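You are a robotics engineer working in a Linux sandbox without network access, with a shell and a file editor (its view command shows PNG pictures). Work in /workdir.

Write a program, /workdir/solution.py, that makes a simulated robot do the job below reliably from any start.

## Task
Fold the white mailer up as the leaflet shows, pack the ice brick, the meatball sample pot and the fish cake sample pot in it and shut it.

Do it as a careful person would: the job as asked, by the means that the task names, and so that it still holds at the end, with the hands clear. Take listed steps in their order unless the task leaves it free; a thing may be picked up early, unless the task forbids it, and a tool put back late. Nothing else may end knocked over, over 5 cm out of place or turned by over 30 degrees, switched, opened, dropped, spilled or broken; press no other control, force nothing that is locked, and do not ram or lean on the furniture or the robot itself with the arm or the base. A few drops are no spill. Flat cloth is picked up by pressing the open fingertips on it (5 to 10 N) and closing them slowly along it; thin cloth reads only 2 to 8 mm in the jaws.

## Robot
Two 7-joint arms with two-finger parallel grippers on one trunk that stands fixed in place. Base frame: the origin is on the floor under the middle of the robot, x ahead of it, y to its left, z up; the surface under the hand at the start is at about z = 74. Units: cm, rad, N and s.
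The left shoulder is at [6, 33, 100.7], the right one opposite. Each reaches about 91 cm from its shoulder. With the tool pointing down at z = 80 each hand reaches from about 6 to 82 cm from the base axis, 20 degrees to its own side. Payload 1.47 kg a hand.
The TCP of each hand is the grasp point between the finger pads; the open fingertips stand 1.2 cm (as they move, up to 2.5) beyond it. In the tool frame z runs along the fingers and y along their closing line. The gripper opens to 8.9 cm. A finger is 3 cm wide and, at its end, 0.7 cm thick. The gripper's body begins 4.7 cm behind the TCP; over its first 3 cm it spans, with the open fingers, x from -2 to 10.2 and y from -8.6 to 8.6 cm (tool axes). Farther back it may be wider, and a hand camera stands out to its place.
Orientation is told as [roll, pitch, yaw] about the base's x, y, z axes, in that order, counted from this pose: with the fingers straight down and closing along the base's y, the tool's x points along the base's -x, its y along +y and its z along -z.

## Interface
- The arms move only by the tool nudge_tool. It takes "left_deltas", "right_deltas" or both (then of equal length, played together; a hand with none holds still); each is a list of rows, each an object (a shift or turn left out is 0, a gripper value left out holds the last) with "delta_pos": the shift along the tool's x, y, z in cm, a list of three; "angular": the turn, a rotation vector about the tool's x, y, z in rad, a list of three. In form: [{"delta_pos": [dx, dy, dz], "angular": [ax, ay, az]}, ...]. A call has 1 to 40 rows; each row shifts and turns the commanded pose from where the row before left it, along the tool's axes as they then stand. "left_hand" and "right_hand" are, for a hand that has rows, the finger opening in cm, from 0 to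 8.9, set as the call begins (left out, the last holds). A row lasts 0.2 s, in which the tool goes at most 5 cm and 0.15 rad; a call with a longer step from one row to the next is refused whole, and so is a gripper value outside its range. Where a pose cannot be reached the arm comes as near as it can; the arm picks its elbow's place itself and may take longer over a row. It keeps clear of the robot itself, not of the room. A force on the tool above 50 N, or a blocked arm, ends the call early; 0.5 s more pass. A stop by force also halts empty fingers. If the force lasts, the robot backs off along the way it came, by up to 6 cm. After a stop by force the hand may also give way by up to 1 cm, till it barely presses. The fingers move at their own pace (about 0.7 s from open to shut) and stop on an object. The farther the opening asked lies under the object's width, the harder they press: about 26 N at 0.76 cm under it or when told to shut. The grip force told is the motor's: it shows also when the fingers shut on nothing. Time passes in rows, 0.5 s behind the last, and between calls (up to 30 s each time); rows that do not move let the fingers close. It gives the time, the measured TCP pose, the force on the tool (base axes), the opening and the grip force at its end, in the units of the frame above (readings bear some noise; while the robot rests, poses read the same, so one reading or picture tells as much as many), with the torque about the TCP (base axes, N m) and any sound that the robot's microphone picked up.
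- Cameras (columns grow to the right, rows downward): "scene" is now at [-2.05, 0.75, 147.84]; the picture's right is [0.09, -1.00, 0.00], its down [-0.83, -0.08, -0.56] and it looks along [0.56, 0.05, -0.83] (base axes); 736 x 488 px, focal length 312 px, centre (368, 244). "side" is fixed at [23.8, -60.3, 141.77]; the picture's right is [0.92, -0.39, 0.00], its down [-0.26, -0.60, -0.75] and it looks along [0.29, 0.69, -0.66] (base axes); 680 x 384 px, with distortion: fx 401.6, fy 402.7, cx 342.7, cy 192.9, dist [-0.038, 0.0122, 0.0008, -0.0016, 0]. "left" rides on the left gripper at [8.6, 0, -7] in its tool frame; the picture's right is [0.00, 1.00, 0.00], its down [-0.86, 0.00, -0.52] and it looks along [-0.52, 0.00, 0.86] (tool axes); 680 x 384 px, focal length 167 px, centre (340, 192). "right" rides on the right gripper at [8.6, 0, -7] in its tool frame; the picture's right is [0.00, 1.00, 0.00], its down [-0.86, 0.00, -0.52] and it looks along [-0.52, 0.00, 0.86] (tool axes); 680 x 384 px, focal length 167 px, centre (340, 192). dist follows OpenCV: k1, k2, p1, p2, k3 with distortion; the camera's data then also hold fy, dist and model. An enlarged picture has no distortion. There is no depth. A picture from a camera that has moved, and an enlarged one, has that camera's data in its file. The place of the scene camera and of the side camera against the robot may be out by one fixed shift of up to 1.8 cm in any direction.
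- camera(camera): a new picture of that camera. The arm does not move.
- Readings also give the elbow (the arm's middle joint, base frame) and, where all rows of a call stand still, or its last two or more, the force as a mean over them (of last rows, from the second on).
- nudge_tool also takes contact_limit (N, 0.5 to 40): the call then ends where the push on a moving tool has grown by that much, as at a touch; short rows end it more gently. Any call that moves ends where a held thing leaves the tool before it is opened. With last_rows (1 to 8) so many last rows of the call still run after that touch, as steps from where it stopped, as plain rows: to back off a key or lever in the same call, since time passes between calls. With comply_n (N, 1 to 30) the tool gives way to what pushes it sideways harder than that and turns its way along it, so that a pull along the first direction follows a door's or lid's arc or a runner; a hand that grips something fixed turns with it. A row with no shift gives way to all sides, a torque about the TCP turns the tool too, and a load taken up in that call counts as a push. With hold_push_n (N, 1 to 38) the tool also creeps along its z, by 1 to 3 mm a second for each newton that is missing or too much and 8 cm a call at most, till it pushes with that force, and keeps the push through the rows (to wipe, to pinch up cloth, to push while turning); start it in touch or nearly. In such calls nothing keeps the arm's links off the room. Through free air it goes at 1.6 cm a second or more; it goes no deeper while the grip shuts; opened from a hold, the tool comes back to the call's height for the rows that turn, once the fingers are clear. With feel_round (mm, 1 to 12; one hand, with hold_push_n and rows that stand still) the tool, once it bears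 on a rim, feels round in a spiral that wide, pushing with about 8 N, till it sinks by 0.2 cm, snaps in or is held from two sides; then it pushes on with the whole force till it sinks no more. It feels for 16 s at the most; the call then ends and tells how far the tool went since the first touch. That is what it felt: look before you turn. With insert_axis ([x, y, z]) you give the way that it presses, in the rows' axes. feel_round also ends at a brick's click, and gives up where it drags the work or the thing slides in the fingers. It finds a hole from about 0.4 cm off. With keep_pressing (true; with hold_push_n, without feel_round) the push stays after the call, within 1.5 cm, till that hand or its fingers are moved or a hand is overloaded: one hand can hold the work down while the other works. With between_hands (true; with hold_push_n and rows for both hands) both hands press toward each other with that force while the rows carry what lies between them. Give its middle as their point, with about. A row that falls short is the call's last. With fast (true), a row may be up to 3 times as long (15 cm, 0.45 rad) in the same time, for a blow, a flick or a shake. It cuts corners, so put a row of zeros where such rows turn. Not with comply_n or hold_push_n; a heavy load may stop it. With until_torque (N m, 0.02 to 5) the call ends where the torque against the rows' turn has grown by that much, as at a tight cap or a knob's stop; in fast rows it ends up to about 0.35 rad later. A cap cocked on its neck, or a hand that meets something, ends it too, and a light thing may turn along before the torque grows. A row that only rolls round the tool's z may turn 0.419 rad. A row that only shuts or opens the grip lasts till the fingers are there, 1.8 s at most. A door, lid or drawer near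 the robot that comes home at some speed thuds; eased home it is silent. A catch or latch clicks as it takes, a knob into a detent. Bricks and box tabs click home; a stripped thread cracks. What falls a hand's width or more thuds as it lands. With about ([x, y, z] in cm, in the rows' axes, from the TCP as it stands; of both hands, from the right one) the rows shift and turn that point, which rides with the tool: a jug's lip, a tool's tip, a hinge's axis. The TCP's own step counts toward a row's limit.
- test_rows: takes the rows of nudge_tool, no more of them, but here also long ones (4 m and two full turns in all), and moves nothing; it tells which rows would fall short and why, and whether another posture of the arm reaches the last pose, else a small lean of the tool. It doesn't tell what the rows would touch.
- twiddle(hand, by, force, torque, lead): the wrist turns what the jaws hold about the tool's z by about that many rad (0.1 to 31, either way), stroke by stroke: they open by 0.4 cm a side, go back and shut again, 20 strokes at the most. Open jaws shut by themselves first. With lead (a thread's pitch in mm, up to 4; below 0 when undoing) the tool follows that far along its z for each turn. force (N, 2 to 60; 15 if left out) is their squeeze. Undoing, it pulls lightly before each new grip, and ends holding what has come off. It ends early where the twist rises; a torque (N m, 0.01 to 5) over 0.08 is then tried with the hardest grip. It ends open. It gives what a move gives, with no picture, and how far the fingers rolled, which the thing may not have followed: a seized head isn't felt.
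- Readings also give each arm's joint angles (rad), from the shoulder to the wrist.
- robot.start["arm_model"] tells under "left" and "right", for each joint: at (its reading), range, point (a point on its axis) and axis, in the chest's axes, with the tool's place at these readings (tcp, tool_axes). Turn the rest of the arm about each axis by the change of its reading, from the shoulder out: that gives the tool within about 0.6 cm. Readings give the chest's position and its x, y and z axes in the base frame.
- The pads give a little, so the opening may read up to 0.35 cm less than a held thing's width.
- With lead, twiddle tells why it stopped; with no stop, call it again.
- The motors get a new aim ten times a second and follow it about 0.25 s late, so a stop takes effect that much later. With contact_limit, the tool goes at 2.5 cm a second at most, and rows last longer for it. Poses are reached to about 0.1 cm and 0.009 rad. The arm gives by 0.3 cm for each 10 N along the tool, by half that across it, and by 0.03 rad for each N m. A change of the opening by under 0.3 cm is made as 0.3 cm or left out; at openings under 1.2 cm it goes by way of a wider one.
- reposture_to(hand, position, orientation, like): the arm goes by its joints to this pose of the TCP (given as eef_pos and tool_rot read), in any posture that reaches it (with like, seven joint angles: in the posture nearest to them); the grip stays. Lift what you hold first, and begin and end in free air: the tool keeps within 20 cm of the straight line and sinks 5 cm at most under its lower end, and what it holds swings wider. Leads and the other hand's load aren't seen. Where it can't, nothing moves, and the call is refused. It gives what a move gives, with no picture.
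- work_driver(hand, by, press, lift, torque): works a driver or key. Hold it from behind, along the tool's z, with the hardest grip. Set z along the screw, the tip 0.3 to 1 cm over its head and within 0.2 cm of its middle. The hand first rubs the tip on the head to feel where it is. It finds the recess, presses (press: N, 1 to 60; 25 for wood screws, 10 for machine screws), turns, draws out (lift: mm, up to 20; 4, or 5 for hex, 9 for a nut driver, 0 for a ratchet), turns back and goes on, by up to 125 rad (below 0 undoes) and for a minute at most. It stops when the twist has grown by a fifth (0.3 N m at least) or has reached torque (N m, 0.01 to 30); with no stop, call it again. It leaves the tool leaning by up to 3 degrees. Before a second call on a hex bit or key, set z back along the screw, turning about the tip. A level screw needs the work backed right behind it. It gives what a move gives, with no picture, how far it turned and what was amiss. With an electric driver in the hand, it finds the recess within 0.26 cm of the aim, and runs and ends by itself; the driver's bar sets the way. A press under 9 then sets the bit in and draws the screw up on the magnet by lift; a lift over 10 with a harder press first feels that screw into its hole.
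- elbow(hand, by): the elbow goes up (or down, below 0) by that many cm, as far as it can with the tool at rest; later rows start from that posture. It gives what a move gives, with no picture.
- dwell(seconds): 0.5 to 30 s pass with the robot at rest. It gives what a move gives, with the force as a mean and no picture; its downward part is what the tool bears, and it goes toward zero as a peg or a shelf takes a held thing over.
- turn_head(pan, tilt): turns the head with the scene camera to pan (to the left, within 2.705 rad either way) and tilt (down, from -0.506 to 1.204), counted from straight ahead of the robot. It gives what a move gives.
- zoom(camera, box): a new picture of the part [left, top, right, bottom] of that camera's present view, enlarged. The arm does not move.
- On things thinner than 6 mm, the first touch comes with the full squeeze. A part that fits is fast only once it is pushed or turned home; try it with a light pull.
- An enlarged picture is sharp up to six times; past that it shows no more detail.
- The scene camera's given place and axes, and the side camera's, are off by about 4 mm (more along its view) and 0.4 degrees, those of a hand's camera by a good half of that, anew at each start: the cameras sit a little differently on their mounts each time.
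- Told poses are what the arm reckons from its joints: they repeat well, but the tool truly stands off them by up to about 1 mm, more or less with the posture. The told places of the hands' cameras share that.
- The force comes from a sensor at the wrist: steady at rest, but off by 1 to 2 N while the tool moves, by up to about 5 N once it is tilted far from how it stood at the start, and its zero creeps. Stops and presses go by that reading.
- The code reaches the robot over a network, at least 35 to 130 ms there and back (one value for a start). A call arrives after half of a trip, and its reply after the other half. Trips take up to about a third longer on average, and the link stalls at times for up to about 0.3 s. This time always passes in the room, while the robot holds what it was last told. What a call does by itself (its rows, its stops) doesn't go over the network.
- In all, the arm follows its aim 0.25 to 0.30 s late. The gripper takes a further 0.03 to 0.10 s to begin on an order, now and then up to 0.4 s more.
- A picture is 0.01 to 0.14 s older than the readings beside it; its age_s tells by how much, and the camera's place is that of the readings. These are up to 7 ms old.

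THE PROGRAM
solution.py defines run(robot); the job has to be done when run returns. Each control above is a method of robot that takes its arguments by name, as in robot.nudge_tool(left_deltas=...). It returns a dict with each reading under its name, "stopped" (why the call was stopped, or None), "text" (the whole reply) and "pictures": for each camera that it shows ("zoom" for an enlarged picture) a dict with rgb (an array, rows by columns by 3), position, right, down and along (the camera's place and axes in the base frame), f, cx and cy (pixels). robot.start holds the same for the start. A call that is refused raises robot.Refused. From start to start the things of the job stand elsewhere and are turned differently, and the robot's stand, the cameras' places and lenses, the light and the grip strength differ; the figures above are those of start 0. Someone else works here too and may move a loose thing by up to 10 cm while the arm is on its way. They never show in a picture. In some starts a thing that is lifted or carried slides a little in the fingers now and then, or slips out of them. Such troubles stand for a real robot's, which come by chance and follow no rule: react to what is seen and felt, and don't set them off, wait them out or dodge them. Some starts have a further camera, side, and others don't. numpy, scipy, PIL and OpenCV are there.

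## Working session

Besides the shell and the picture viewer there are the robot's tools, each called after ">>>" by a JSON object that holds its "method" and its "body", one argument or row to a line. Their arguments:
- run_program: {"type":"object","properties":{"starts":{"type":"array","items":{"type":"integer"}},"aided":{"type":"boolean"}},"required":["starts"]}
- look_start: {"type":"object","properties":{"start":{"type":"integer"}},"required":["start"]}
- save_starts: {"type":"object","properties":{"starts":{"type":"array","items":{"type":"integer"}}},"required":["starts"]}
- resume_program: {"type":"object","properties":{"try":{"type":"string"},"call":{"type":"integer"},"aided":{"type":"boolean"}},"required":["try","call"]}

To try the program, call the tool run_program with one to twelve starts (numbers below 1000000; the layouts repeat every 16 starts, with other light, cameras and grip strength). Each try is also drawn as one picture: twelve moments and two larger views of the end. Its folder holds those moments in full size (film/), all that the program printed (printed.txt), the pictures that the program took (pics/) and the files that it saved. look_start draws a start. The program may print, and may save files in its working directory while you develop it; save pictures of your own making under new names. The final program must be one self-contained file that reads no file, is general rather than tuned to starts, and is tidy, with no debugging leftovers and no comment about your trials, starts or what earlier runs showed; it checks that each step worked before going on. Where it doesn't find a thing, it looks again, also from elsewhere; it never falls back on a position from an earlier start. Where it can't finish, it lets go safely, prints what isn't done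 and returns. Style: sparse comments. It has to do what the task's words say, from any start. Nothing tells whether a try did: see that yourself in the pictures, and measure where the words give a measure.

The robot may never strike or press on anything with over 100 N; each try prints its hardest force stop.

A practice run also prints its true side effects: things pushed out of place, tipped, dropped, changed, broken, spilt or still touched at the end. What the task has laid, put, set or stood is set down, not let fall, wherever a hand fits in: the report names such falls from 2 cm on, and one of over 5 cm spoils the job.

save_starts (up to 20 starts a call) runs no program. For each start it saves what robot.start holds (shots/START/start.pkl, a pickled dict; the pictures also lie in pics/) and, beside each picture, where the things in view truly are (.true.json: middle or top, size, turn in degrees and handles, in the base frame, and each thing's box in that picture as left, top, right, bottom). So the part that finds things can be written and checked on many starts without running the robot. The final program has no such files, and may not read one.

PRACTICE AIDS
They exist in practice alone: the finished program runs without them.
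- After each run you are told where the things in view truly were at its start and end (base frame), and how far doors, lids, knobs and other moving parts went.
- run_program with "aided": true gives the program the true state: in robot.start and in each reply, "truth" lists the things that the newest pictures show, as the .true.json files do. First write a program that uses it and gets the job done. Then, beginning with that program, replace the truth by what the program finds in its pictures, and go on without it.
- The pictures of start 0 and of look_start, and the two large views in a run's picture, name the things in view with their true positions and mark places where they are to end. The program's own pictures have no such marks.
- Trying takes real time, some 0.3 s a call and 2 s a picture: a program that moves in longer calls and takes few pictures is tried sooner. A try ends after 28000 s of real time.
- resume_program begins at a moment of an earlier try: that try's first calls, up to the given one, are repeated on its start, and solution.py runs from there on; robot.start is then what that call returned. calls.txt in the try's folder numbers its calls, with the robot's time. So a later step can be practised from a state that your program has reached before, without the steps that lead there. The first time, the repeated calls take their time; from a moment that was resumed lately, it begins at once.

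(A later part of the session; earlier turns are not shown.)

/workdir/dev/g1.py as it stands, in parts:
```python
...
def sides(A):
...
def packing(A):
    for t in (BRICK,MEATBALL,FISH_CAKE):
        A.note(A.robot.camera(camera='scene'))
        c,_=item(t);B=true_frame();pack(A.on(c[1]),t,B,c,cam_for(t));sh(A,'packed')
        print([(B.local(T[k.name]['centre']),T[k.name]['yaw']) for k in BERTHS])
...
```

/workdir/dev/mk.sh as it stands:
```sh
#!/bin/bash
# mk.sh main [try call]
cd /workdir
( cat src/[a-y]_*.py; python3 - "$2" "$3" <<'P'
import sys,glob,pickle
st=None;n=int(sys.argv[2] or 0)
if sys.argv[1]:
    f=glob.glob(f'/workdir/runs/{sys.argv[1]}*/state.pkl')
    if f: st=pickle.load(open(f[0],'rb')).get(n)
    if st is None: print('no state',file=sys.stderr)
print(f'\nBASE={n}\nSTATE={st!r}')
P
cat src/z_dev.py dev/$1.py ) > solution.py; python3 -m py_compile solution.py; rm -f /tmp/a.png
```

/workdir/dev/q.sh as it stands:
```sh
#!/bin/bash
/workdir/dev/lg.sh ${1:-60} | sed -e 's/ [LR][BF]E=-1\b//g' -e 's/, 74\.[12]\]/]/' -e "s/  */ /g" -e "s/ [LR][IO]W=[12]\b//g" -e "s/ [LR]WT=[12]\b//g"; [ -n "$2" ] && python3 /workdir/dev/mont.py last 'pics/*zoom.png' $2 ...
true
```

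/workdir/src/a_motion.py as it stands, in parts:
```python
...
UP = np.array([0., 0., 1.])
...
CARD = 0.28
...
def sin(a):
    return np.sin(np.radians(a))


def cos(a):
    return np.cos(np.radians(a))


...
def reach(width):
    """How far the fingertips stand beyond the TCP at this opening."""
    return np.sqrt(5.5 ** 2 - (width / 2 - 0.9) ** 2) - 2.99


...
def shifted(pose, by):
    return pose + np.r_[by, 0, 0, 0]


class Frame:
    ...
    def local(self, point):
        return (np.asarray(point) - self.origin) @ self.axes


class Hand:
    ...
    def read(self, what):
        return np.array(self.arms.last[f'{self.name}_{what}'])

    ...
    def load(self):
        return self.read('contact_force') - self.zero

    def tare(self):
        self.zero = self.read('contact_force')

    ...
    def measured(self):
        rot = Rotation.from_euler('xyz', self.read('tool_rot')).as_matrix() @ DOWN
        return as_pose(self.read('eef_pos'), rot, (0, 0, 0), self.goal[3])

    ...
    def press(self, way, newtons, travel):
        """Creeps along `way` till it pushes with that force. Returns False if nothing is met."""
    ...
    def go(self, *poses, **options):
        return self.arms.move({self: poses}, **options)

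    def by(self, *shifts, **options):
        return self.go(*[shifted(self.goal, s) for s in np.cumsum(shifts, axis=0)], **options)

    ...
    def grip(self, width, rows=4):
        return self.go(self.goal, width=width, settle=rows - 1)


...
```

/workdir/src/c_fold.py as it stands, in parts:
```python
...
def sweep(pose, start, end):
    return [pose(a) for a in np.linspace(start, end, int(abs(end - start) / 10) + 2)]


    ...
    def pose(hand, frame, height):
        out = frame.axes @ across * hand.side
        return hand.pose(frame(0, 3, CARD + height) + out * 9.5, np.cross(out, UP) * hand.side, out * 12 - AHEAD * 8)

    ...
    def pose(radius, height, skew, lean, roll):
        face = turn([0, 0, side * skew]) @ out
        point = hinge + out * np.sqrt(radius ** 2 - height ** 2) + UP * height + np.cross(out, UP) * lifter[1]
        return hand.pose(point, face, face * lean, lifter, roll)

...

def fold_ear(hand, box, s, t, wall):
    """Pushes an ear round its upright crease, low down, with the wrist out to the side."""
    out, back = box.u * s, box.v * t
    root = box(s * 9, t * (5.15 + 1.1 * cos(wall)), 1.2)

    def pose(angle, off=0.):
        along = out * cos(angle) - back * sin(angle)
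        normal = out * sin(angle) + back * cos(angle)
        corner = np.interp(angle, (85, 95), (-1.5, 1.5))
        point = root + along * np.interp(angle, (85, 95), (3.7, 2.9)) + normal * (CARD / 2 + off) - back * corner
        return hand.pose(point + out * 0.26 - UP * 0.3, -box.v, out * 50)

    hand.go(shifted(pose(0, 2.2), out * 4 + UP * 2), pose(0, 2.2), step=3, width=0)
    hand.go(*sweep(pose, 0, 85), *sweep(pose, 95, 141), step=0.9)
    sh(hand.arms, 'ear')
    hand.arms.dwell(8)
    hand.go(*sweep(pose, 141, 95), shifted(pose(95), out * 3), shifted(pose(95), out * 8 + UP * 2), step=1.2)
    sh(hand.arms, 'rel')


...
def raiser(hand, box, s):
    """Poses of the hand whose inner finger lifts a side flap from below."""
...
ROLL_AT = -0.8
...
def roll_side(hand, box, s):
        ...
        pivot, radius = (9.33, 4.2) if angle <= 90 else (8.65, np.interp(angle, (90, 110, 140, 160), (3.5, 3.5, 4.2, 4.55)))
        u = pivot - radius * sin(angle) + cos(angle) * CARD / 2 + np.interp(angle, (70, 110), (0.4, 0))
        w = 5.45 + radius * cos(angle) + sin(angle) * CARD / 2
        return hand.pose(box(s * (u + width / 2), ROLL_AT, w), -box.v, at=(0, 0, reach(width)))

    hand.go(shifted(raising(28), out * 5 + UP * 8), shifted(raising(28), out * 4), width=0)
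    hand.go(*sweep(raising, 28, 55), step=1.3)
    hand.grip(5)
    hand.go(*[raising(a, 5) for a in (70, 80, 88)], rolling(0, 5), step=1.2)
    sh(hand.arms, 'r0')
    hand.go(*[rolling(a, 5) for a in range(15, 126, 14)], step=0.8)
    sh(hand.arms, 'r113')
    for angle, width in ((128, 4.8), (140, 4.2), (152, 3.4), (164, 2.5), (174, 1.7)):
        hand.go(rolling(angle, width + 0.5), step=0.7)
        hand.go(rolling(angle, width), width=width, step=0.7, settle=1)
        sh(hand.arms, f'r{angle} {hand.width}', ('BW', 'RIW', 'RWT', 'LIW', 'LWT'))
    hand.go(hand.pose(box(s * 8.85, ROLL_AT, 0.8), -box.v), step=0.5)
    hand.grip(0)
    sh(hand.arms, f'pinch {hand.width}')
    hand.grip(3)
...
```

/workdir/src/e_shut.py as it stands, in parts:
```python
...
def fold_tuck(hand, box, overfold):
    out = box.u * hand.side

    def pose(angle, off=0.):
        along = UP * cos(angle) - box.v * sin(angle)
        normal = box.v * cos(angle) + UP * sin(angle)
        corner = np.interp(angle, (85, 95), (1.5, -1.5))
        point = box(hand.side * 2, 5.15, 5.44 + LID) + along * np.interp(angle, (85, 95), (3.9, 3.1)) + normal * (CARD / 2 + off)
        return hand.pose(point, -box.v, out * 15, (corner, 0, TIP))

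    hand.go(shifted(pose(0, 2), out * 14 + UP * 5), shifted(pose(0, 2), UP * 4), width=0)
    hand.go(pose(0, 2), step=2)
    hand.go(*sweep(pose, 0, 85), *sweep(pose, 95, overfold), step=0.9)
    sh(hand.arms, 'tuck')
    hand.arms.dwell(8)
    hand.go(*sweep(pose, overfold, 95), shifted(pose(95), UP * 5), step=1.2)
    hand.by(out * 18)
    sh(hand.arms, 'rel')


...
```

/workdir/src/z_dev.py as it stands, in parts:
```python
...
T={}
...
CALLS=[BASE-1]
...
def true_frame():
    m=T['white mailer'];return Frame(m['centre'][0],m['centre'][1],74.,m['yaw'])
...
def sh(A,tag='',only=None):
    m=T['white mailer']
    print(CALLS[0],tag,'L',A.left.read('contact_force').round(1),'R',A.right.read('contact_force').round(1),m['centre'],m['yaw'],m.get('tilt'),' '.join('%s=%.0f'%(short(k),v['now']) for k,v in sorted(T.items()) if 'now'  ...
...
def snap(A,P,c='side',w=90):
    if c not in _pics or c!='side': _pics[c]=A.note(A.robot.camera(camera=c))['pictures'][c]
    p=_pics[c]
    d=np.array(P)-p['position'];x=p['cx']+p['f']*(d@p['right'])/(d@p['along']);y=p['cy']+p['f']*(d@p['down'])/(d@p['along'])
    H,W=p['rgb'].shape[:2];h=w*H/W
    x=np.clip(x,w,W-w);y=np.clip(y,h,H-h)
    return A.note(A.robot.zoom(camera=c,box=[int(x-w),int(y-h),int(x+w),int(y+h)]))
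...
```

```bash
cd /workdir && cat dev/lg.sh dev/mont.py; ls runs | tail -8; ls runs/045*; sed -n 1,200p runs/045*/log.txt | sed -e 's/ [LR][BF]E=-1\b//g' -e 's/, 74\.[12]\]/]/' -e "s/  */ /g" | sed -n 25,75p
```

```text
#!/bin/bash
d=$(ls -d /workdir/runs/* | sort -t/ -k4 -n | tail -1); cat $d/log.txt | cut -c1-360 | head -${1:-70}
import sys,glob
from PIL import Image,ImageDraw
# mont.py run pattern cols [scale] [idx...]
run=sorted(glob.glob(f'/workdir/runs/{sys.argv[1]}*'))[-1] if sys.argv[1]!='last' else sorted(glob.glob('/workdir/runs/*'),key=lambda s:int(s.split('/')[-1].split('_')[0]))[-1]
f=sorted(glob.glob(run+'/'+sys.argv[2]));c=int(sys.argv[3]);sc=float(sys.argv[4]) if len(sys.argv)>4 else 1
if len(sys.argv)>5: f=eval('f['+sys.argv[5]+']') if ':' in sys.argv[5] else [f[int(i)] for i in sys.argv[5].split(',')]
ims=[Image.open(x) for x in f];w=int(max(i.width for i in ims)*sc);h=int(max(i.height for i in ims)*sc)
W=Image.new('RGB',(w*c,h*((len(ims)+c-1)//c)))
for j,i in enumerate(ims):
    i=i.resize((int(i.width*sc),int(i.height*sc)),Image.LANCZOS);ImageDraw.Draw(i).text((3,3),f[j].split('/')[-1],fill=(255,0,0));W.paste(i,((j%c)*w,(j//c)*h))
W.save('/tmp/a.png');print(run,len(f),W.size)
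038_start12
039_start12
040_start12
041_start12
042_start12
043_start12
044_start12
045_start12
calls.txt
film
film.png
log.txt
pics
printed.txt
solution.py
state.pkl
157 erect L [-0.6 0. 13.9] R [-0.2 -0.5 0. ] [43.8, 0.1] 90.0 0 BW=85 FW=90 LBE=78 LFE=85 lid=1 RBE=72 RFE=80
161 r0 L [ 0.4 0.7 12.6] R [ 0.3 -0.3 3.2] [43.7, 0.1] 90.0 0 FW=90 LBE=85 LFE=88 LIW=16 LOW=72 LWT=30 RBE=72 RFE=80
162 r113 L [ 0.9 0.3 11.5] R [-0.9 0. 2.9] [43.7, 0.1] 90.0 0 BW=81 FW=90 LBE=90 LFE=90 LIW=53 LOW=90 LWT=64 RBE=72 RFE=80
164 r128 4.66 L [ 0.5 0.4 12.7] R [-0.2 0.4 1.7] [43.7, 0.1] 90.0 0 BW=81 LIW=66 LWT=66
166 r140 4.25 L [ 0.4 0.9 12.2] R [-0.7 0.8 1.2] [43.7, 0.1] 90.0 0 BW=81 LIW=76 LWT=68
168 r152 3.44 L [ 0.5 0.8 11.5] R [-0.5 0.8 1. ] [43.7, 0.1] 90.0 0 BW=81 LIW=85 LWT=69
170 r164 2.48 L [ 0.5 0.6 11.5] R [-0.9 1.1 0.9] [43.7, 0.1] 90.0 0 BW=81 LIW=94 LWT=73
172 r174 1.7 L [ 0.5 -0.7 10.8] R [-0.2 1.5 0. ] [43.7, 0.0] 90.0 0 LIW=105 LWT=70
174 pinch 0.93 L [ 0.2 -0.3 11.1] R [-0.3 -0.4 -0.2] [43.7, 0.0] 90.0 0 FW=90 LBE=90 LFE=90 LIW=111 LOW=90 LWT=70 RBE=72 RFE=80
180 press L [ 0.3 0. 10.1] R [-1.7 -0.2 9.7] [43.7, 0.1] 90.0 0 FW=90 LBE=80 LFE=83 LIW=79 LOW=29 LWT=47 RBE=72 RFE=80
181 free L [ 0.2 1.8 12.1] R [-0.5 0.3 0.4] [43.6, 0.1] 90.0 0 BW=82 FW=90 LFE=85 LIW=60 RBE=72 RFE=80
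194 tilt L [-0.6 0.4 0.4] R [-0.1 0.4 0.5] [43.9, -0.1, 75.1] 90.0 6 BW=80 FW=89 LBE=78 LFE=84 LIW=60 LOW=41 LWT=40 lid=1
198 down L [-0.4 1.3 -0.2] R [-2.1 -0.3 15.2] [43.9, -0.1] 90.0 0 FW=90 LBE=78 LFE=86 LIW=60 LOW=41 LWT=40 RBE=72 RFE=80 RIW=6 ROW=11 RWT=6
200 raised L [-0.4 0.5 0.7] R [ 0.2 0.4 14. ] [43.9, -0.1] 90.0 0 BW=78 FW=90 LBE=78 LFE=86 LIW=60 LOW=41 LWT=40 lid=1 RFE=86 RIW=1
204 r0 L [-0.3 1.4 0.3] R [-0.6 0.4 14. ] [43.9, -0.1] 90.0 0 FW=90 LBE=78 LFE=86 LIW=60 LOW=41 LWT=40 RFE=90 RIW=5 ROW=90 RWT=6
205 r113 L [-0.3 0.7 3. ] R [-0.2 0. 13.6] [43.9, -0.2] 90.0 0 FW=90 LFE=86 LIW=60 LOW=41 LWT=40 RBE=93 RFE=90 RIW=50 ROW=90 RWT=66
207 r128 4.77 L [-0.5 0.5 2.1] R [-0.6 0.9 14.3] [43.9, -0.2] 90.0 0 LIW=60 LWT=40 RIW=58 RWT=73
209 r140 4.22 L [-1.6 -0.3 1.6] R [-0.5 0.2 13.7] [43.9, -0.2] 90.0 0 LIW=60 LWT=40 RIW=69 RWT=74
211 r152 3.44 L [-0.1 -0.7 1.3] R [-0.2 0.8 14. ] [43.9, -0.1] 90.0 0 LIW=60 LWT=40 RIW=82 RWT=72
213 r164 2.55 L [-0.4 -0.7 1. ] R [-0.1 0.8 12.9] [43.9, -0.1] 90.0 0 LIW=60 LWT=40 RIW=94 RWT=71
215 r174 1.7 L [-0.6 -1.4 1.2] R [-1.3 1.4 14.3] [43.9, -0.1] 90.0 0 LIW=60 LWT=40 RIW=104 RWT=70
217 pinch 0.93 L [0.4 3. 1.2] R [-0.8 1.1 12.8] [43.9, -0.1] 90.0 0 FW=90 LBE=78 LFE=86 LIW=60 LOW=41 LWT=40 RBE=90 RFE=90 RIW=111 ROW=90 RWT=69
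223 press L [0.4 0.3 1.4] R [-0.5 0.1 11.9] [43.9, -0.2] 90.0 0 FW=90 LFE=86 LIW=60 LOW=41 LWT=40 RBE=82 RFE=82 RIW=82 ROW=22 RWT=49
224 free L [-0.2 1. 0.6] R [1.4 1.8 9.7] [43.9, -0.2] 90.0 0 BW=81 FW=90 LBE=78 LFE=85 LIW=60 LOW=41 LWT=40 lid=1 RIW=60
228 sides L [-0.8 0.5 0.7] R [-0.4 0.1 0.4] [43.8, -0.1] 90.0 0 LIW=60 LWT=40 lid=1 RBE=82 RFE=80 RIW=60 ROW=38 RWT=40
234 lowered L [-0.3 0.6 0.6] R [-0.5 0.4 -0.2] [43.8, -0.1] 90.0 0 BW=80 FW=75 LBE=78 LFE=82 LIW=67 LOW=43 LWT=44 lid=1 RFE=80
243 set L [-0.6 0.6 0.7] R [-0.4 0.3 0.5] [43.8, -0.2] 89.0 0 BW=80 FW=75 LBE=78 LFE=82 LIW=70 LOW=29 LWT=44 lid=1 RIW=60
245 packed L [0.1 0.5 0.9] R [-0.4 -0.1 -0.5] [43.8, -0.2] 89.0 0 LIW=60 LWT=40 lid=1 RBE=82 RFE=80 RIW=60 ROW=38 RWT=40
[(array([-4.3, 0.3, 1.3]), -90.0), (array([ 38. , -14.2, 1.1]), -31.0), (array([44.1, 7.6, 1.1]), 129.0)]
251 lowered L [-0.1 0.8 0.4] R [-0.6 0.3 0. ] [43.8, -0.2] 89.0 0 BW=80 FW=75 LBE=78 LFE=82 lid=1 RBE=82 RFE=80 RIW=61 ROW=48 RWT=41
258 set L [-0.3 0.9 0.7] R [-0.5 0.1 0. ] [43.8, -0.2] 89.0 0 BW=80 FW=75 LBE=78 LFE=82 lid=1 RBE=82 RFE=80 RIW=60 ROW=44 RWT=40
260 packed L [-0.7 0.4 0.8] R [-0.7 0.2 -0.1] [43.8, -0.2] 89.0 0 LFE=82 LIW=60 LOW=40 LWT=40 RBE=82 RFE=80 RIW=60 ROW=44 RWT=40
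[(array([-4.4 , 0.22, 1.3 ]), -89.0), (array([1.96, 2.53, 1.4 ]), -32.0), (array([44.06, 8.37, 1.1 ]), 129.0)]
266 lowered L [-0.3 0.4 1.1] R [-0.8 0.2 -0.4] [43.8, -0.2] 89.0 0 BW=80 FW=75 LBE=78 LFE=82 lid=1 RBE=82 RFE=80 RIW=65 ROW=42 RWT=43
272 set L [-0.7 0.7 0.9] R [-0.8 0.2 -0.5] [43.7, -0.1] 90.0 0 BW=80 FW=75 LBE=78 LFE=82 lid=1 RBE=82 RFE=80 RIW=63 ROW=34 RWT=41
274 packed L [-0.3 0.6 0.3] R [-0.6 0.1 -0.4] [43.7, -0.1] 90.0 0 LFE=82 LIW=60 LOW=40 LWT=40 RBE=82 RFE=80 RIW=60 ROW=38 RWT=40
[(array([-4.41, 0.32, 1.3 ]), -88.0), (array([1.95, 2.73, 1.4 ]), -31.0), (array([ 4.13, -1.43, 1.4 ]), 128.0)]
```

View /workdir/start0/pics/000_scene.png

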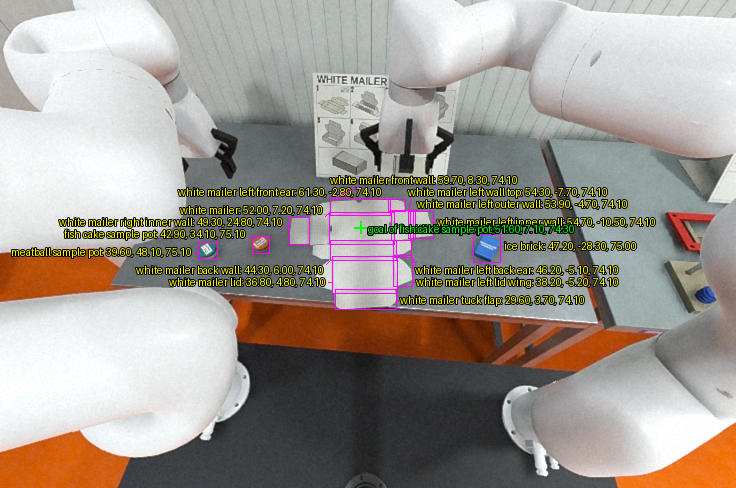

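```bash
cd /workdir && cat > dev/h1.py <<'E'
def main(A):
    L,R=A.left,A.right
    B=true_frame();s=-1;hand=R
    O=('BW','LIW','LWT','LOW','LBE','LFE')
    for h in (1.7,):
        hand.go(hand.pose(B(s * 8.85, ROLL_AT, h), -B.v), step=0.5)
        hand.grip(0); sh(A,f'pinch {hand.width}',O)
        for k in range(5):
            hand.by(UP*-0.25,step=0.25,settle=1); sh(A,f'down {hand.measured()[:3]}',O)
    snap(A,B(s*8.8,0,2),'left',100)
    hand.grip(3); sh(A,'open',O)
    hand.by(UP*7); sh(A,'up',O)
E
dev/mk.sh h1 045 172
```

```text
(no output)
```

>>> {"method": "resume_program", "body": {
  "try": "045_start12",
  "call": 172,
  "aided": true
}}

```text
start 12: the program ran to its end; ended at 391 s after 11 calls; force stops 0; side effects: sample box front is still touched; picture: runs/046_start12/film.png
truly, at the start (base frame, cm): white mailer middle [44.2, 3.7, 74.1], turned -1.0 degrees; ice brick middle [48.2, -25.8, 75.0], turned -89.0 degrees; white mailer inside top [44.2, 4.1, 74.3], turned -1.0 degrees; meatball sample pot middle [48.3, 36.9, 75.1], turned -32.0 degrees; fish cake sample pot middle [33.8, 36.5, 75.1], turned 129.0 degrees; white mailer front wall middle [44.1, -4.1, 74.1], turned to 0.0 degrees (shut 90.0, open 0.0); white mailer right front ear middle [55.3, -4.1, 74.1], turned to -0.0 degrees (shut 90.0, open 0.0); white mailer left front ear middle [32.8, -3.8, 74.1], turned to -0.0 degrees (shut 90.0, open 0.0); white mailer right outer wall middle [56.2, 3.5, 74.1], turned to -0.0 degrees (shut 90.0, open 0.0); white mailer tuck flap middle [44.4, 26.4, 74.1], turned to -0.0 degrees (shut 90.0, open 0.0); white mailer right wall top middle [59.1, 3.5, 74.1], turned to -0.0 degrees (shut 90.0, open 0.0);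 white mailer left outer wall middle [32.2, 3.8, 74.1], turned to -0.0 degrees (shut 90.0, open 0.0); white mailer right lid wing middle [54.5, 19.1, 74.1], turned to 0.0 degrees (shut 90.0, open 0.0); white mailer back wall middle [44.2, 11.5, 74.1], turned to -0.0 degrees (shut 90.0, open 0.0); white mailer right inner wall middle [62.0, 3.5, 74.1], turned to -0.0 degrees (shut 90.0, open 0.0); white mailer left wall top middle [29.2, 3.9, 74.1], turned to -0.0 degrees (shut 90.0, open 0.0)
truly, at the end (base frame, cm): white mailer middle [43.7, 0.1, 74.2], turned 90.0 degrees; ice brick middle [50.1, -43.1, 75.0], turned -90.0 degrees; white mailer inside top [43.3, 0.1, 74.3], turned 90.0 degrees; meatball sample pot middle [58.0, 37.9, 75.1], turned -31.0 degrees; fish cake sample pot middle [36.2, 44.0, 75.1], turned 129.0 degrees; white mailer left inner wall middle [43.7, -10.2, 80.0], turned to 65.4 degrees (shut 90.0, open 0.0); white mailer right front ear middle [46.6, 9.5, 76.6], turned to 80.1 degrees (shut 90.0, open 0.0); white mailer front wall middle [48.8, 0.1, 76.8], turned to 90.3 degrees (shut 90.0, open 0.0); white mailer left wall top middle [43.7, -12.5, 78.7], turned to 40.7 degrees (shut 90.0, open 0.0); white mailer left front ear middle [46.6, -9.0, 76.7], turned to 86.5 degrees (shut 90.0, open 0.0); white mailer left lid wing middle [37.1, -10.0, 84.4], turned to 0.1 degrees (shut 90.0, open 0.0); white mailer left outer wall middle [43.7, -10.9, 76.2], turned to 51.4 degrees (shut 90.0, open 0.0); white mailer left back ear middle [40.3, -9.3, 77.0], turned to 79.5 degrees (shut 90.0, open 0.0); white mailer right outer wall middle [43.6, 12.1, 74.2], turned to 0.6 degrees (shut 90.0, open 0.0); white mailer right back ear middle [40.2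, 9.8, 77.0], turned to 71.8 degrees (shut 90.0, open 0.0); white mailer right wall top middle [43.6, 15.1, 74.2], turned to -0.0 degrees (shut 90.0, open 0.0)
truly, parts that move: white mailer front wall turns from 90 (shut) to 0 (open) degrees: 0 at the start, 0 to 126.8 on the way, 90.3 at the end; white mailer right front ear turns from 90 (shut) to 0 (open) degrees: -0 at the start, -0 to 137.3 on the way, 80.1 at the end; white mailer left front ear turns from 90 (shut) to 0 (open) degrees: -0 at the start, -0 to 140.8 on the way, 86.5 at the end; white mailer right outer wall turns from 90 (shut) to 0 (open) degrees: -0 at the start, -0 to 4.3 on the way, 0.6 at the end; white mailer tuck flap turns from 90 (shut) to 0 (open) degrees: -0 at the start, -0 to 3.4 on the way, 0 at the end; white mailer right wall top turns from 90 (shut) to 0 (open) degrees: -0 at the start, -0 to -0 on the way, -0 at the end; white mailer left outer wall turns from 90 (shut) to 0 (open) degrees: -0 at the start, -0 to 90.3 on the way, 51.4 at the end; white mailer right lid wing turns from 90 (shut) to 0 (open) degrees: 0 at the start, 0 to 0.1 on the way, 0.1 at the end
```

```bash
cd /workdir && dev/q.sh 30 1 1
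```

```text
174 pinch 0.93 L [-0.1 -0.6 10.9] R [-0.6 1. 0.1] [43.7, 0.0] 90.0 0 BW=82 LBE=90 LFE=90 LIW=111 LOW=90 LWT=69
175 down [44.45 -8.92 75.51] L [ 0.3 -0.6 11. ] R [-2.3 -0.1 4.3] [43.7, 0.0] 90.0 0 BW=82 LBE=90 LFE=90 LIW=111 LOW=90 LWT=69
176 down [44.46 -8.91 75.51] L [ 0.3 -0.3 10.8] R [-4.8 -2.3 12.2] [43.7, 0.0] 90.0 0 BW=82 LBE=90 LFE=90 LIW=111 LOW=90 LWT=69
177 down [44.47 -8.91 75.51] L [ 0.5 -0.2 10.4] R [-6.7 -3.4 16.2] [43.7, 0.0] 90.0 0 BW=82 LBE=90 LFE=90 LIW=111 LOW=90 LWT=69
178 down [44.47 -8.9 75.51] L [ 0.9 -0.5 10.4] R [-9.6 -5.2 24. ] [43.7, 0.0] 90.0 0 BW=82 LBE=90 LFE=90 LIW=111 LOW=90 LWT=69
179 down [44.49 -8.89 75.51] L [ 1.2 -0.4 10.2] R [-11.1 -6.6 28.4] [43.7, 0.0] 90.0 0 BW=82 LBE=90 LFE=90 LIW=111 LOW=90 LWT=69
182 open L [ 0.2 -0.4 11.8] R [-1. 0.8 0.9] [43.7, 0.1] 90.0 0 BW=82 LBE=89 LFE=89 LIW=101 LOW=89 LWT=64
183 up L [-1.6 1.5 13.1] R [ 0. 0. -0.1] [43.7, 0.1] 90.0 0 LBE=80 LFE=86 LIW=65 LOW=51 LWT=41
/workdir/runs/046_start12 1 (680, 384)
```

```bash
cd /workdir && cat > dev/h1.py <<'E'
def main(A):
    L,R=A.left,A.right
    box=B=true_frame();s=-1;hand=R
    O=('BW','LIW','LWT','LOW','LBE','LFE')
    out, raising = box.u * s, raiser(hand, box, s)
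    def rolling(angle, width):
        pivot, radius = (9.33, 4.2) if angle <= 90 else (8.65, np.interp(angle, (90, 110, 140, 160), (3.5, 3.5, 4.2, 4.55)))
        u = pivot - radius * sin(angle) + cos(angle) * CARD / 2 + np.interp(angle, (70, 110), (0.4, 0))
        w = 5.45 + radius * cos(angle) + sin(angle) * CARD / 2
        return hand.pose(box(s * (u + width / 2), ROLL_AT, w), -box.v, at=(0, 0, reach(width)))
    def S(tag):
        snap(A,B(s*9,0,6),'side',70); sh(A,tag,O)
    hand.go(shifted(raising(28), out * 5 + UP * 8), shifted(raising(28), out * 4), width=0); S('start')
    hand.go(*sweep(raising, 28, 55), step=1.3); S('55')
    hand.grip(5); S('open')
    for a in (70,80,88):
        hand.go(raising(a,5),step=1.2); S(a)
    hand.go(rolling(0, 5), step=1.2); S('r0')
    for a in (29,57,85):
        hand.go(rolling(a-14,5),rolling(a,5),step=0.8); S(a)
E
dev/mk.sh h1 045 157
```

```text
(no output)
```

>>> {"method": "resume_program", "body": {
  "try": "045_start12",
  "call": 157,
  "aided": true
}}

```text
start 12: the program ran to its end; ended at 373 s after 21 calls; force stops 0; side effects: sample box front is still touched; sample box left inner is still touched; picture: runs/047_start12/film.png
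truly, at the start (base frame, cm): white mailer middle [44.2, 3.7, 74.1], turned -1.0 degrees; ice brick middle [48.2, -25.8, 75.0], turned -89.0 degrees; white mailer inside top [44.2, 4.1, 74.3], turned -1.0 degrees; meatball sample pot middle [48.3, 36.9, 75.1], turned -32.0 degrees; fish cake sample pot middle [33.8, 36.5, 75.1], turned 129.0 degrees; white mailer front wall middle [44.1, -4.1, 74.1], turned to 0.0 degrees (shut 90.0, open 0.0); white mailer right front ear middle [55.3, -4.1, 74.1], turned to -0.0 degrees (shut 90.0, open 0.0); white mailer left front ear middle [32.8, -3.8, 74.1], turned to -0.0 degrees (shut 90.0, open 0.0); white mailer right outer wall middle [56.2, 3.5, 74.1], turned to -0.0 degrees (shut 90.0, open 0.0); white mailer tuck flap middle [44.4, 26.4, 74.1], turned to -0.0 degrees (shut 90.0, open 0.0); white mailer right wall top middle [59.1, 3.5, 74.1], turned to -0.0 degrees (shut 90.0, open 0.0); white mailer left outer wall middle [32.2, 3.8, 74.1], turned to -0.0 degrees (shut 90.0, open 0.0); white mailer right lid wing middle [54.5, 19.1, 74.1], turned to 0.0 degrees (shut 90.0, open 0.0); white mailer back wall middle [44.2, 11.5, 74.1], turned to -0.0 degrees (shut 90.0, open 0.0); white mailer right inner wall middle [62.0, 3.5, 74.1], turned to -0.0 degrees (shut 90.0, open 0.0); white mailer left wall top middle [29.2, 3.9, 74.1], turned to -0.0 degrees (shut 90.0, open 0.0)
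truly, at the end (base frame, cm): white mailer middle [43.7, 0.1, 74.1], turned 90.0 degrees; ice brick middle [50.1, -43.1, 75.0], turned -90.0 degrees; white mailer inside top [43.3, 0.1, 74.3], turned 90.0 degrees; meatball sample pot middle [58.0, 37.9, 75.1], turned -31.0 degrees; fish cake sample pot middle [36.2, 44.0, 75.1], turned 129.0 degrees; white mailer left wall top middle [43.7, -8.9, 79.6], turned to 66.9 degrees (shut 90.0, open 0.0); white mailer left inner wall middle [43.7, -6.0, 79.9], turned to 19.1 degrees (shut 90.0, open 0.0); white mailer right front ear middle [46.7, 9.5, 76.6], turned to 80.1 degrees (shut 90.0, open 0.0); white mailer front wall middle [48.9, 0.1, 76.8], turned to 90.4 degrees (shut 90.0, open 0.0); white mailer left outer wall middle [43.7, -9.2, 76.8], turned to 90.4 degrees (shut 90.0, open 0.0); white mailer left front ear middle [46.6, -8.9, 76.6], turned to 89.9 degrees (shut 90.0, open 0.0); white mailer left back ear middle [40.4, -8.9, 77.0], turned to 90.0 degrees (shut 90.0, open 0.0); white mailer left lid wing middle [37.0, -10.0, 84.4], turned to 0.1 degrees (shut 90.0, open 0.0); white mailer right outer wall middle [43.7, 12.1, 74.2], turned to 0.5 degrees (shut 90.0, open 0.0); white mailer right back ear middle [40.3, 9.8, 77.0], turned to 71.8 degrees (shut 90.0, open 0.0); white mailer right wall top middle [43.7, 15.1, 74.2], turned to -0.0 degrees (shut 90.0, open 0.0)
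truly, parts that move: white mailer front wall turns from 90 (shut) to 0 (open) degrees: 0 at the start, 0 to 126.8 on the way, 90.4 at the end; white mailer right front ear turns from 90 (shut) to 0 (open) degrees: -0 at the start, -0 to 137.3 on the way, 80.1 at the end; white mailer left front ear turns from 90 (shut) to 0 (open) degrees: -0 at the start, -0 to 140.8 on the way, 89.9 at the end; white mailer right outer wall turns from 90 (shut) to 0 (open) degrees: -0 at the start, -0 to 4.3 on the way, 0.5 at the end; white mailer tuck flap turns from 90 (shut) to 0 (open) degrees: -0 at the start, -0 to 3.4 on the way, 0 at the end; white mailer right wall top turns from 90 (shut) to 0 (open) degrees: -0 at the start, -0 to -0 on the way, -0 at the end; white mailer left outer wall turns from 90 (shut) to 0 (open) degrees: -0 at the start, -0 to 90.5 on the way, 90.4 at the end; white mailer right lid wing turns from 90 (shut) to 0 (open) degrees: 0 at the start, 0 to 0.1 on the way, 0.1 at the end
```

```bash
cd /workdir && dev/q.sh 30 4 0.55
```

```text
160 start L [-0.3 1.2 13.3] R [-0.7 -0.4 0.1] [43.8, 0.1] 90.0 0 BW=85 LOW=37
162 55 L [-0.5 0.2 13.8] R [-0.8 -0.8 0.2] [43.7, 0.1] 90.0 0 LBE=82 LFE=87 LOW=58
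164 open L [ 0.4 1. 12.1] R [-1. -0.9 0. ] [43.7, 0.1] 90.0 0 LBE=84 LFE=88 LIW=3 LOW=69 LWT=3
166 70 L [ 0.5 0.1 12.5] R [-0.5 -1. 0.1] [43.7, 0.1] 90.0 0 LBE=85 LFE=88 LIW=3 LOW=72 LWT=3
168 80 L [ 0.8 -0.3 11.7] R [-0.3 -0.7 -0.6] [43.7, 0.1] 90.0 0 LBE=87 LFE=89 LIW=3 LOW=81 LWT=4
170 88 L [-0.2 0.8 13.4] R [-0.5 -0.3 0.5] [43.7, 0.1] 90.0 0 LBE=89 LFE=89 LIW=4 LOW=89 LWT=5
172 r0 L [-0.1 1. 12.2] R [ 0.3 -0.4 -0.4] [43.7, 0.1] 90.0 0 LBE=90 LFE=90 LIW=4 LOW=90 LWT=6
174 29 L [-0.5 1.4 13.2] R [-1.4 -1.8 0.2] [43.7, 0.1] 90.0 0 LBE=90 LFE=90 LIW=13 LOW=90 LWT=21
176 57 L [-0.4 0.7 13.1] R [ 0. -1.1 1.9] [43.7, 0.1] 90.0 0 LBE=90 LFE=90 LIW=13 LOW=90 LWT=44
178 85 L [-0.3 0.9 12.8] R [-0.2 -1. 2.7] [43.7, 0.1] 90.0 0 LBE=90 LFE=90 LIW=19 LOW=90 LWT=67
/workdir/runs/047_start12 10 (1496, 633)
```

View /tmp/a.png

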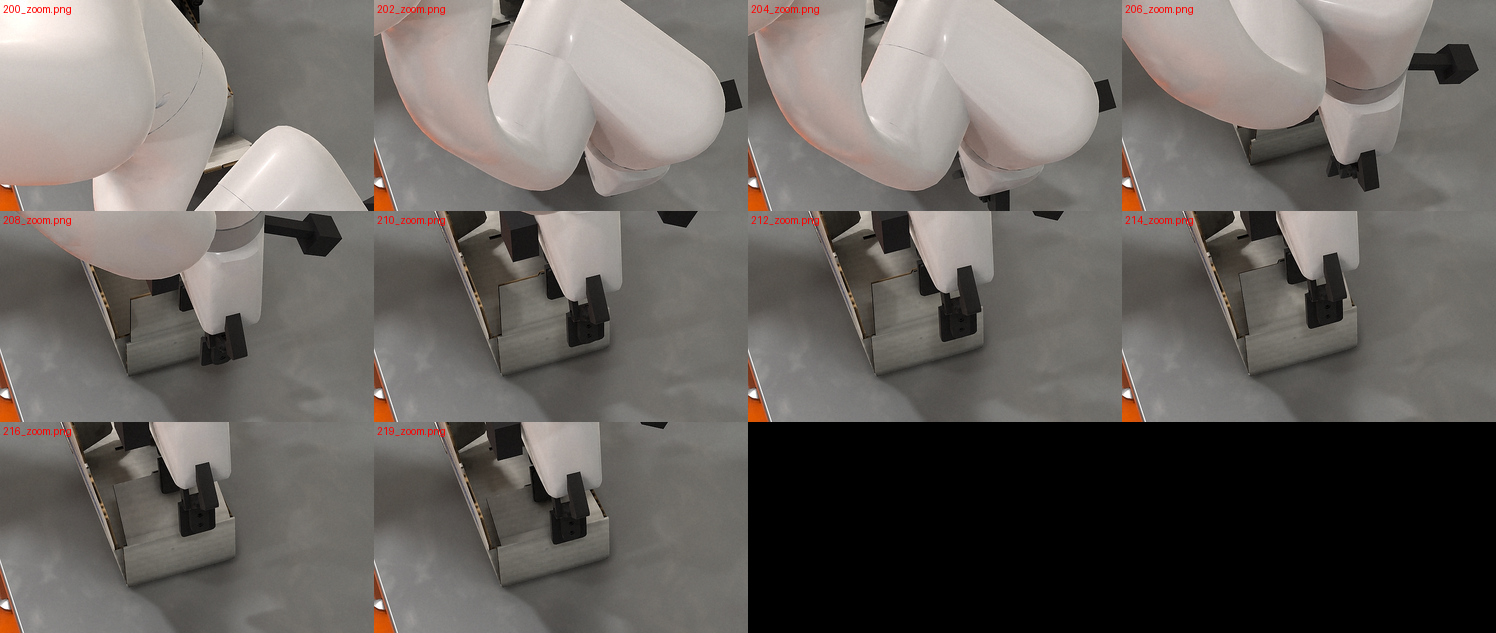

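```bash
cd /workdir && cat >> src/z_dev.py <<'E'
def bw():
    B=true_frame()
    for k in ('back wall','tuck flap','lid','left lid wing','right lid wing'):
        t=T.get(k)
        if t and t['call']==CALLS[0]:
            if k=='back wall': return round(t['now'],1)
            p=B.local(t['centre']);return f"~{np.degrees(np.arctan2(p[2]-.14,p[1]-5.15)):.1f}"
    return '?'
E
cat > dev/h1.py <<'E'
def main(A):
    L,R=A.left,A.right
    box=B=true_frame();s=-1;hand=R
    O=('BW','LIW','LWT','LOW','LBE','LFE')
    out, raising = box.u * s, raiser(hand, box, s)
    def rolling(angle, width):
        pivot, radius = (9.33, 4.2) if angle <= 90 else (8.65, np.interp(angle, (90, 110, 140, 160), (3.5, 3.5, 4.2, 4.55)))
        u = pivot - radius * sin(angle) + cos(angle) * CARD / 2 + np.interp(angle, (70, 110), (0.4, 0))
        w = 5.45 + radius * cos(angle) + sin(angle) * CARD / 2
        return hand.pose(box(s * (u + width / 2), ROLL_AT, w), -box.v, at=(0, 0, reach(width)))
    def S(tag): sh(A,f'{tag} bw={bw()}',O)
    S('start')
    hand.go(rolling(85,3.1),width=3.1,step=0.5,settle=2);S(f'narrow {hand.width} {B.local(hand.measured()[:3])}')
    hand.tare()
    for k in range(4):
        hand.by(UP*-0.25,step=0.25,settle=2);S(f'down {B.local(hand.measured()[:3])}')
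        if hand.load[2]>12: break
    hand.go(rolling(90,3.1),step=0.4);S('up')
    hand.go(rolling(90,5),width=5,step=0.5,settle=2);S('wide')
    hand.go(*[rolling(a, 5) for a in (99,113)], step=0.8);S(113)
    for angle, width in ((128, 4.8), (140, 4.2), (152, 3.4), (164, 2.5), (174, 1.7)):
        hand.go(rolling(angle, width + 0.5), step=0.7)
        hand.go(rolling(angle, width), width=width, step=0.7, settle=1)
        S(angle)
    hand.go(hand.pose(box(s * 8.85, ROLL_AT, 0.8), -box.v), step=0.5)
    hand.grip(0);S(f'pinch {hand.width}')
    hand.grip(3);S('open')
    hand.by(UP * 7);S('up')
    hand.go(hand.pose(box(s * 8.9, ROLL_AT, 6.6), -box.v), width=0, step=0.4, settle=2)
    hand.tare()
    hand.by(UP * -0.8, step=0.4)
    hand.press(-UP, 10, 1);S('press')
    hand.by(UP * 3, out * 8 + UP * 8);S('free')
E
dev/mk.sh h1 047 178
```

```text
(no output)
```

>>> {"method": "resume_program", "body": {
  "try": "047_start12",
  "call": 178,
  "aided": true
}}

```text
start 12: the program ran to its end; ended at 405 s after 27 calls; force stops 0; side effects: sample box front is still touched; picture: runs/048_start12/film.png
truly, at the start (base frame, cm): white mailer middle [44.2, 3.7, 74.1], turned -1.0 degrees; ice brick middle [48.2, -25.8, 75.0], turned -89.0 degrees; white mailer inside top [44.2, 4.1, 74.3], turned -1.0 degrees; meatball sample pot middle [48.3, 36.9, 75.1], turned -32.0 degrees; fish cake sample pot middle [33.8, 36.5, 75.1], turned 129.0 degrees; white mailer front wall middle [44.1, -4.1, 74.1], turned to 0.0 degrees (shut 90.0, open 0.0); white mailer right front ear middle [55.3, -4.1, 74.1], turned to -0.0 degrees (shut 90.0, open 0.0); white mailer left front ear middle [32.8, -3.8, 74.1], turned to -0.0 degrees (shut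 90.0, open 0.0); white mailer right outer wall middle [56.2, 3.5, 74.1], turned to -0.0 degrees (shut 90.0, open 0.0); white mailer tuck flap middle [44.4, 26.4, 74.1], turned to -0.0 degrees (shut 90.0, open 0.0); white mailer right wall top middle [59.1, 3.5, 74.1], turned to -0.0 degrees (shut 90.0, open 0.0); white mailer left outer wall middle [32.2, 3.8, 74.1], turned to -0.0 degrees (shut 90.0, open 0.0); white mailer right lid wing middle [54.5, 19.1, 74.1], turned to 0.0 degrees (shut 90.0, open 0.0); white mailer back wall middle [44.2, 11.5, 74.1], turned to -0.0 degrees (shut 90.0, open 0.0); white mailer right inner wall middle [62.0, 3.5, 74.1], turned to -0.0 degrees (shut 90.0, open 0.0); white mailer left wall top middle [29.2, 3.9, 74.1], turned to -0.0 degrees (shut 90.0, open 0.0)
truly, at the end (base frame, cm): white mailer middle [43.6, 0.1, 74.2], turned 90.0 degrees; ice brick middle [50.1, -43.1, 75.0], turned -90.0 degrees; white mailer inside top [43.2, 0.1, 74.3], turned 90.0 degrees; meatball sample pot middle [58.0, 37.9, 75.1], turned -31.0 degrees; fish cake sample pot middle [36.2, 44.0, 75.1], turned 129.0 degrees; white mailer right front ear middle [46.6, 9.4, 76.6], turned to 80.0 degrees (shut 90.0, open 0.0); white mailer front wall middle [48.8, 0.1, 76.8], turned to 90.3 degrees (shut 90.0, open 0.0); white mailer right outer wall middle [43.6, 12.1, 74.2], turned to 0.7 degrees (shut 90.0, open 0.0); white mailer right back ear middle [40.5, 9.7, 76.7], turned to 71.9 degrees (shut 90.0, open 0.0); white mailer right wall top middle [43.6, 15.0, 74.2], turned to -0.0 degrees (shut 90.0, open 0.0); white mailer back wall middle [38.4, 0.0, 76.8], turned to 88.4 degrees (shut 90.0, open 0.0); white mailer left lid wing middle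 [38.3, -10.1, 84.5], turned to 0.1 degrees (shut 90.0, open 0.0); white mailer right lid wing middle [38.3, 10.2, 84.5], turned to 0.1 degrees (shut 90.0, open 0.0); white mailer right inner wall middle [43.6, 17.9, 74.3], turned to -0.0 degrees (shut 90.0, open 0.0); white mailer lid middle [38.3, 0.0, 84.5], turned to 1.3 degrees (shut 90.0, open 0.0); white mailer left front ear middle [46.5, -9.0, 76.7], turned to 89.4 degrees (shut 90.0, open 0.0)
truly, parts that move: white mailer front wall turns from 90 (shut) to 0 (open) degrees: 0 at the start, 0 to 90.4 on the way, 90.3 at the end; white mailer right front ear turns from 90 (shut) to 0 (open) degrees: -0 at the start, -0 to 80.1 on the way, 80 at the end; white mailer left front ear turns from 90 (shut) to 0 (open) degrees: -0 at the start, -0 to 90.1 on the way, 89.4 at the end; white mailer right outer wall turns from 90 (shut) to 0 (open) degrees: -0 at the start, -0 to 0.8 on the way, 0.7 at the end; white mailer tuck flap turns from 90 (shut) to 0 (open) degrees: -0 at the start, -0 to -0 on the way, -0 at the end; white mailer right wall top turns from 90 (shut) to 0 (open) degrees: -0 at the start, -0 to -0 on the way, -0 at the end; white mailer left outer wall turns from 90 (shut) to 0 (open) degrees: -0 at the start, -0 to 90.5 on the way, 90.4 at the end; white mailer right lid wing turns from 90 (shut) to 0 (open) degrees: 0 at the start, 0 to 0.1 on the way, 0.1 at the end
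```

```bash
cd /workdir && dev/q.sh 30
```

```text
178 start bw=~81.4 L [-0.3 0.9 12.6] R [-0.2 -1. 2.7] [43.7, 0.1] 90.0 0 LBE=90 LFE=90 LIW=19 LOW=90 LWT=67
179 narrow 3.07 [-7.05 -0.75 5.89] bw=~81.9 L [-0.2 0.5 12.9] R [ 0.2 -1. 1.8] [43.7, 0.1] 90.0 0 LBE=90 LFE=90 LIW=18 LOW=90 LWT=69
180 down [-7.04 -0.75 5.76] bw=~82.4 L [-0.1 0.8 12.4] R [-0.9 -1.2 4.1] [43.7, 0.1] 90.0 0 LBE=90 LFE=90 LIW=20 LOW=90 LWT=70
181 down [-7. -0.75 5.72] bw=~82.5 L [ 0.1 1.3 12.2] R [-2.1 -1.4 7.7] [43.7, 0.1] 90.0 0 LBE=90 LFE=90 LIW=19 LOW=90 LWT=72
182 down [-7. -0.78 5.66] bw=~83.1 L [ 0.2 1.1 12.1] R [-3.9 -1.9 12.1] [43.7, 0.1] 90.0 0 LBE=90 LFE=90 LIW=16 LOW=90 LWT=76
183 down [-6.99 -0.79 5.57] bw=~83.1 L [ 0.3 0.8 12.4] R [-5.3 -4. 16.8] [43.7, 0.1] 90.0 0 LBE=90 LFE=90 LIW=12 LOW=90 LWT=80
184 up bw=~83.6 L [-0.2 0.9 13.3] R [-0.8 -0.8 4.8] [43.7, 0.1] 90.0 0 LBE=90 LFE=90 LIW=12 LOW=90 LWT=79
185 wide bw=~83.6 L [-0.2 1.7 12.6] R [-0.9 0.3 1.2] [43.7, 0.1] 90.0 0 LBE=88 LFE=89 LIW=14 LOW=84 LWT=84
186 113 bw=83.1 L [-0.1 1.7 12.6] R [-0.9 0.7 2.4] [43.7, 0.1] 90.0 0 BW=83 LBE=92 LFE=89 LIW=31 LOW=87 LWT=84
188 128 bw=83.6 L [ 0.3 1.6 11.1] R [-0.5 0.1 2. ] [43.7, 0.1] 90.0 0 BW=84 LBE=89 LFE=89 LIW=38 LOW=88 LWT=91
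190 140 bw=83.9 L [ 0.6 0.7 11.1] R [-0.2 0.8 1.6] [43.7, 0.1] 90.0 0 BW=84 LBE=89 LFE=89 LIW=48 LOW=88 LWT=92
192 152 bw=84.1 L [ 0. 0.8 11.7] R [-0.9 0.9 1.5] [43.7, 0.1] 90.0 0 BW=84 LBE=89 LFE=89 LIW=60 LOW=88 LWT=92
194 164 bw=84.3 L [ 0. -0.3 11.1] R [-0.3 3.1 2.5] [43.7, 0.0] 90.0 0 BW=84 LBE=90 LFE=89 LIW=69 LOW=89 LWT=93
196 174 bw=84.3 L [ 0.4 -3.5 10.4] R [-2.6 1.3 7.1] [43.7, -0.2] 90.0 0 BW=84 LBE=89 LFE=89 LIW=84 LOW=89 LWT=83
198 pinch 0.93 bw=84.3 L [ 0.3 -1.5 10.6] R [-3.2 -5.7 11.3] [43.7, -0.1] 90.0 0 BW=84 LBE=90 LFE=90 LIW=107 LOW=90 LWT=73
199 open bw=~85.3 L [ 0.4 -2.1 9.5] R [-0.3 -0.1 -0.2] [43.6, 0.0] 90.0 0 LBE=89 LFE=90 LIW=102 LOW=90 LWT=77
200 up bw=~85.3 L [-1.9 0.5 13.4] R [-0.5 0.1 0. ] [43.6, 0.0] 90.0 0 LBE=89 LFE=90 LIW=102 LOW=90 LWT=77
NOTE ['heard: click']
204 press bw=~89.2 L [-0.1 -0.7 11.3] R [-3.7 -0.3 10. ] [43.6, 0.0] 90.0 0 LBE=90 LFE=90 LIW=93 LOW=90 LWT=86
205 free bw=88.4 L [ 0.2 -0.2 10.7] R [-0.6 0. 0. ] [43.6, 0.1] 90.0 0 BW=88 LFE=89
```

```bash
cd /workdir && python3 - <<'E'
import re
p='src/c_fold.py';s=open(p).read()
s=s.replace("def fold_ear(hand, box, s, t, wall):","def fold_ear(hand, box, s, t, wall, overfold=156):")
s=s.replace("along * np.interp(angle, (85, 95), (3.7, 2.9))","along * np.interp(angle, (85, 95, 110, 130), (3.7, 2.3, 2.4, 2.9))")
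s=s.replace("*sweep(pose, 95, 141), step=0.9)","*sweep(pose, 95, overfold), step=0.9)").replace("*sweep(pose, 141, 95)","*sweep(pose, overfold, 95)")
s=s.replace("""    hand.go(*[raising(a, 5) for a in (70, 80, 88)], rolling(0, 5), step=1.2)
    sh(hand.arms, 'r0')""","""    hand.go(*[raising(a, 5) for a in (70, 80, 88)], step=0.8, settle=1)
    hand.go(rolling(0, 5), step=0.8)
    sh(hand.arms, f'r0 {bw()}')""")
s=s.replace("sh(hand.arms, 'r113')","sh(hand.arms, f'r113 {bw()}')")
open(p,'w').write(s)
E
cat > dev/h1.py <<'E'
exec(open('/dev/null').read()) if 0 else None
E
python3 - <<'E'
s=open('/workdir/dev/g1.py').read()
s=s[:s.index('def main(A):')]
open('/workdir/dev/g0.py','w').write(s)
E
cat dev/g0.py > dev/h1.py; cat >> dev/h1.py <<'E'
def main(A):
    sides(A);packing(A)
E
dev/mk.sh h1 045 108
```

```text
(no output)
```

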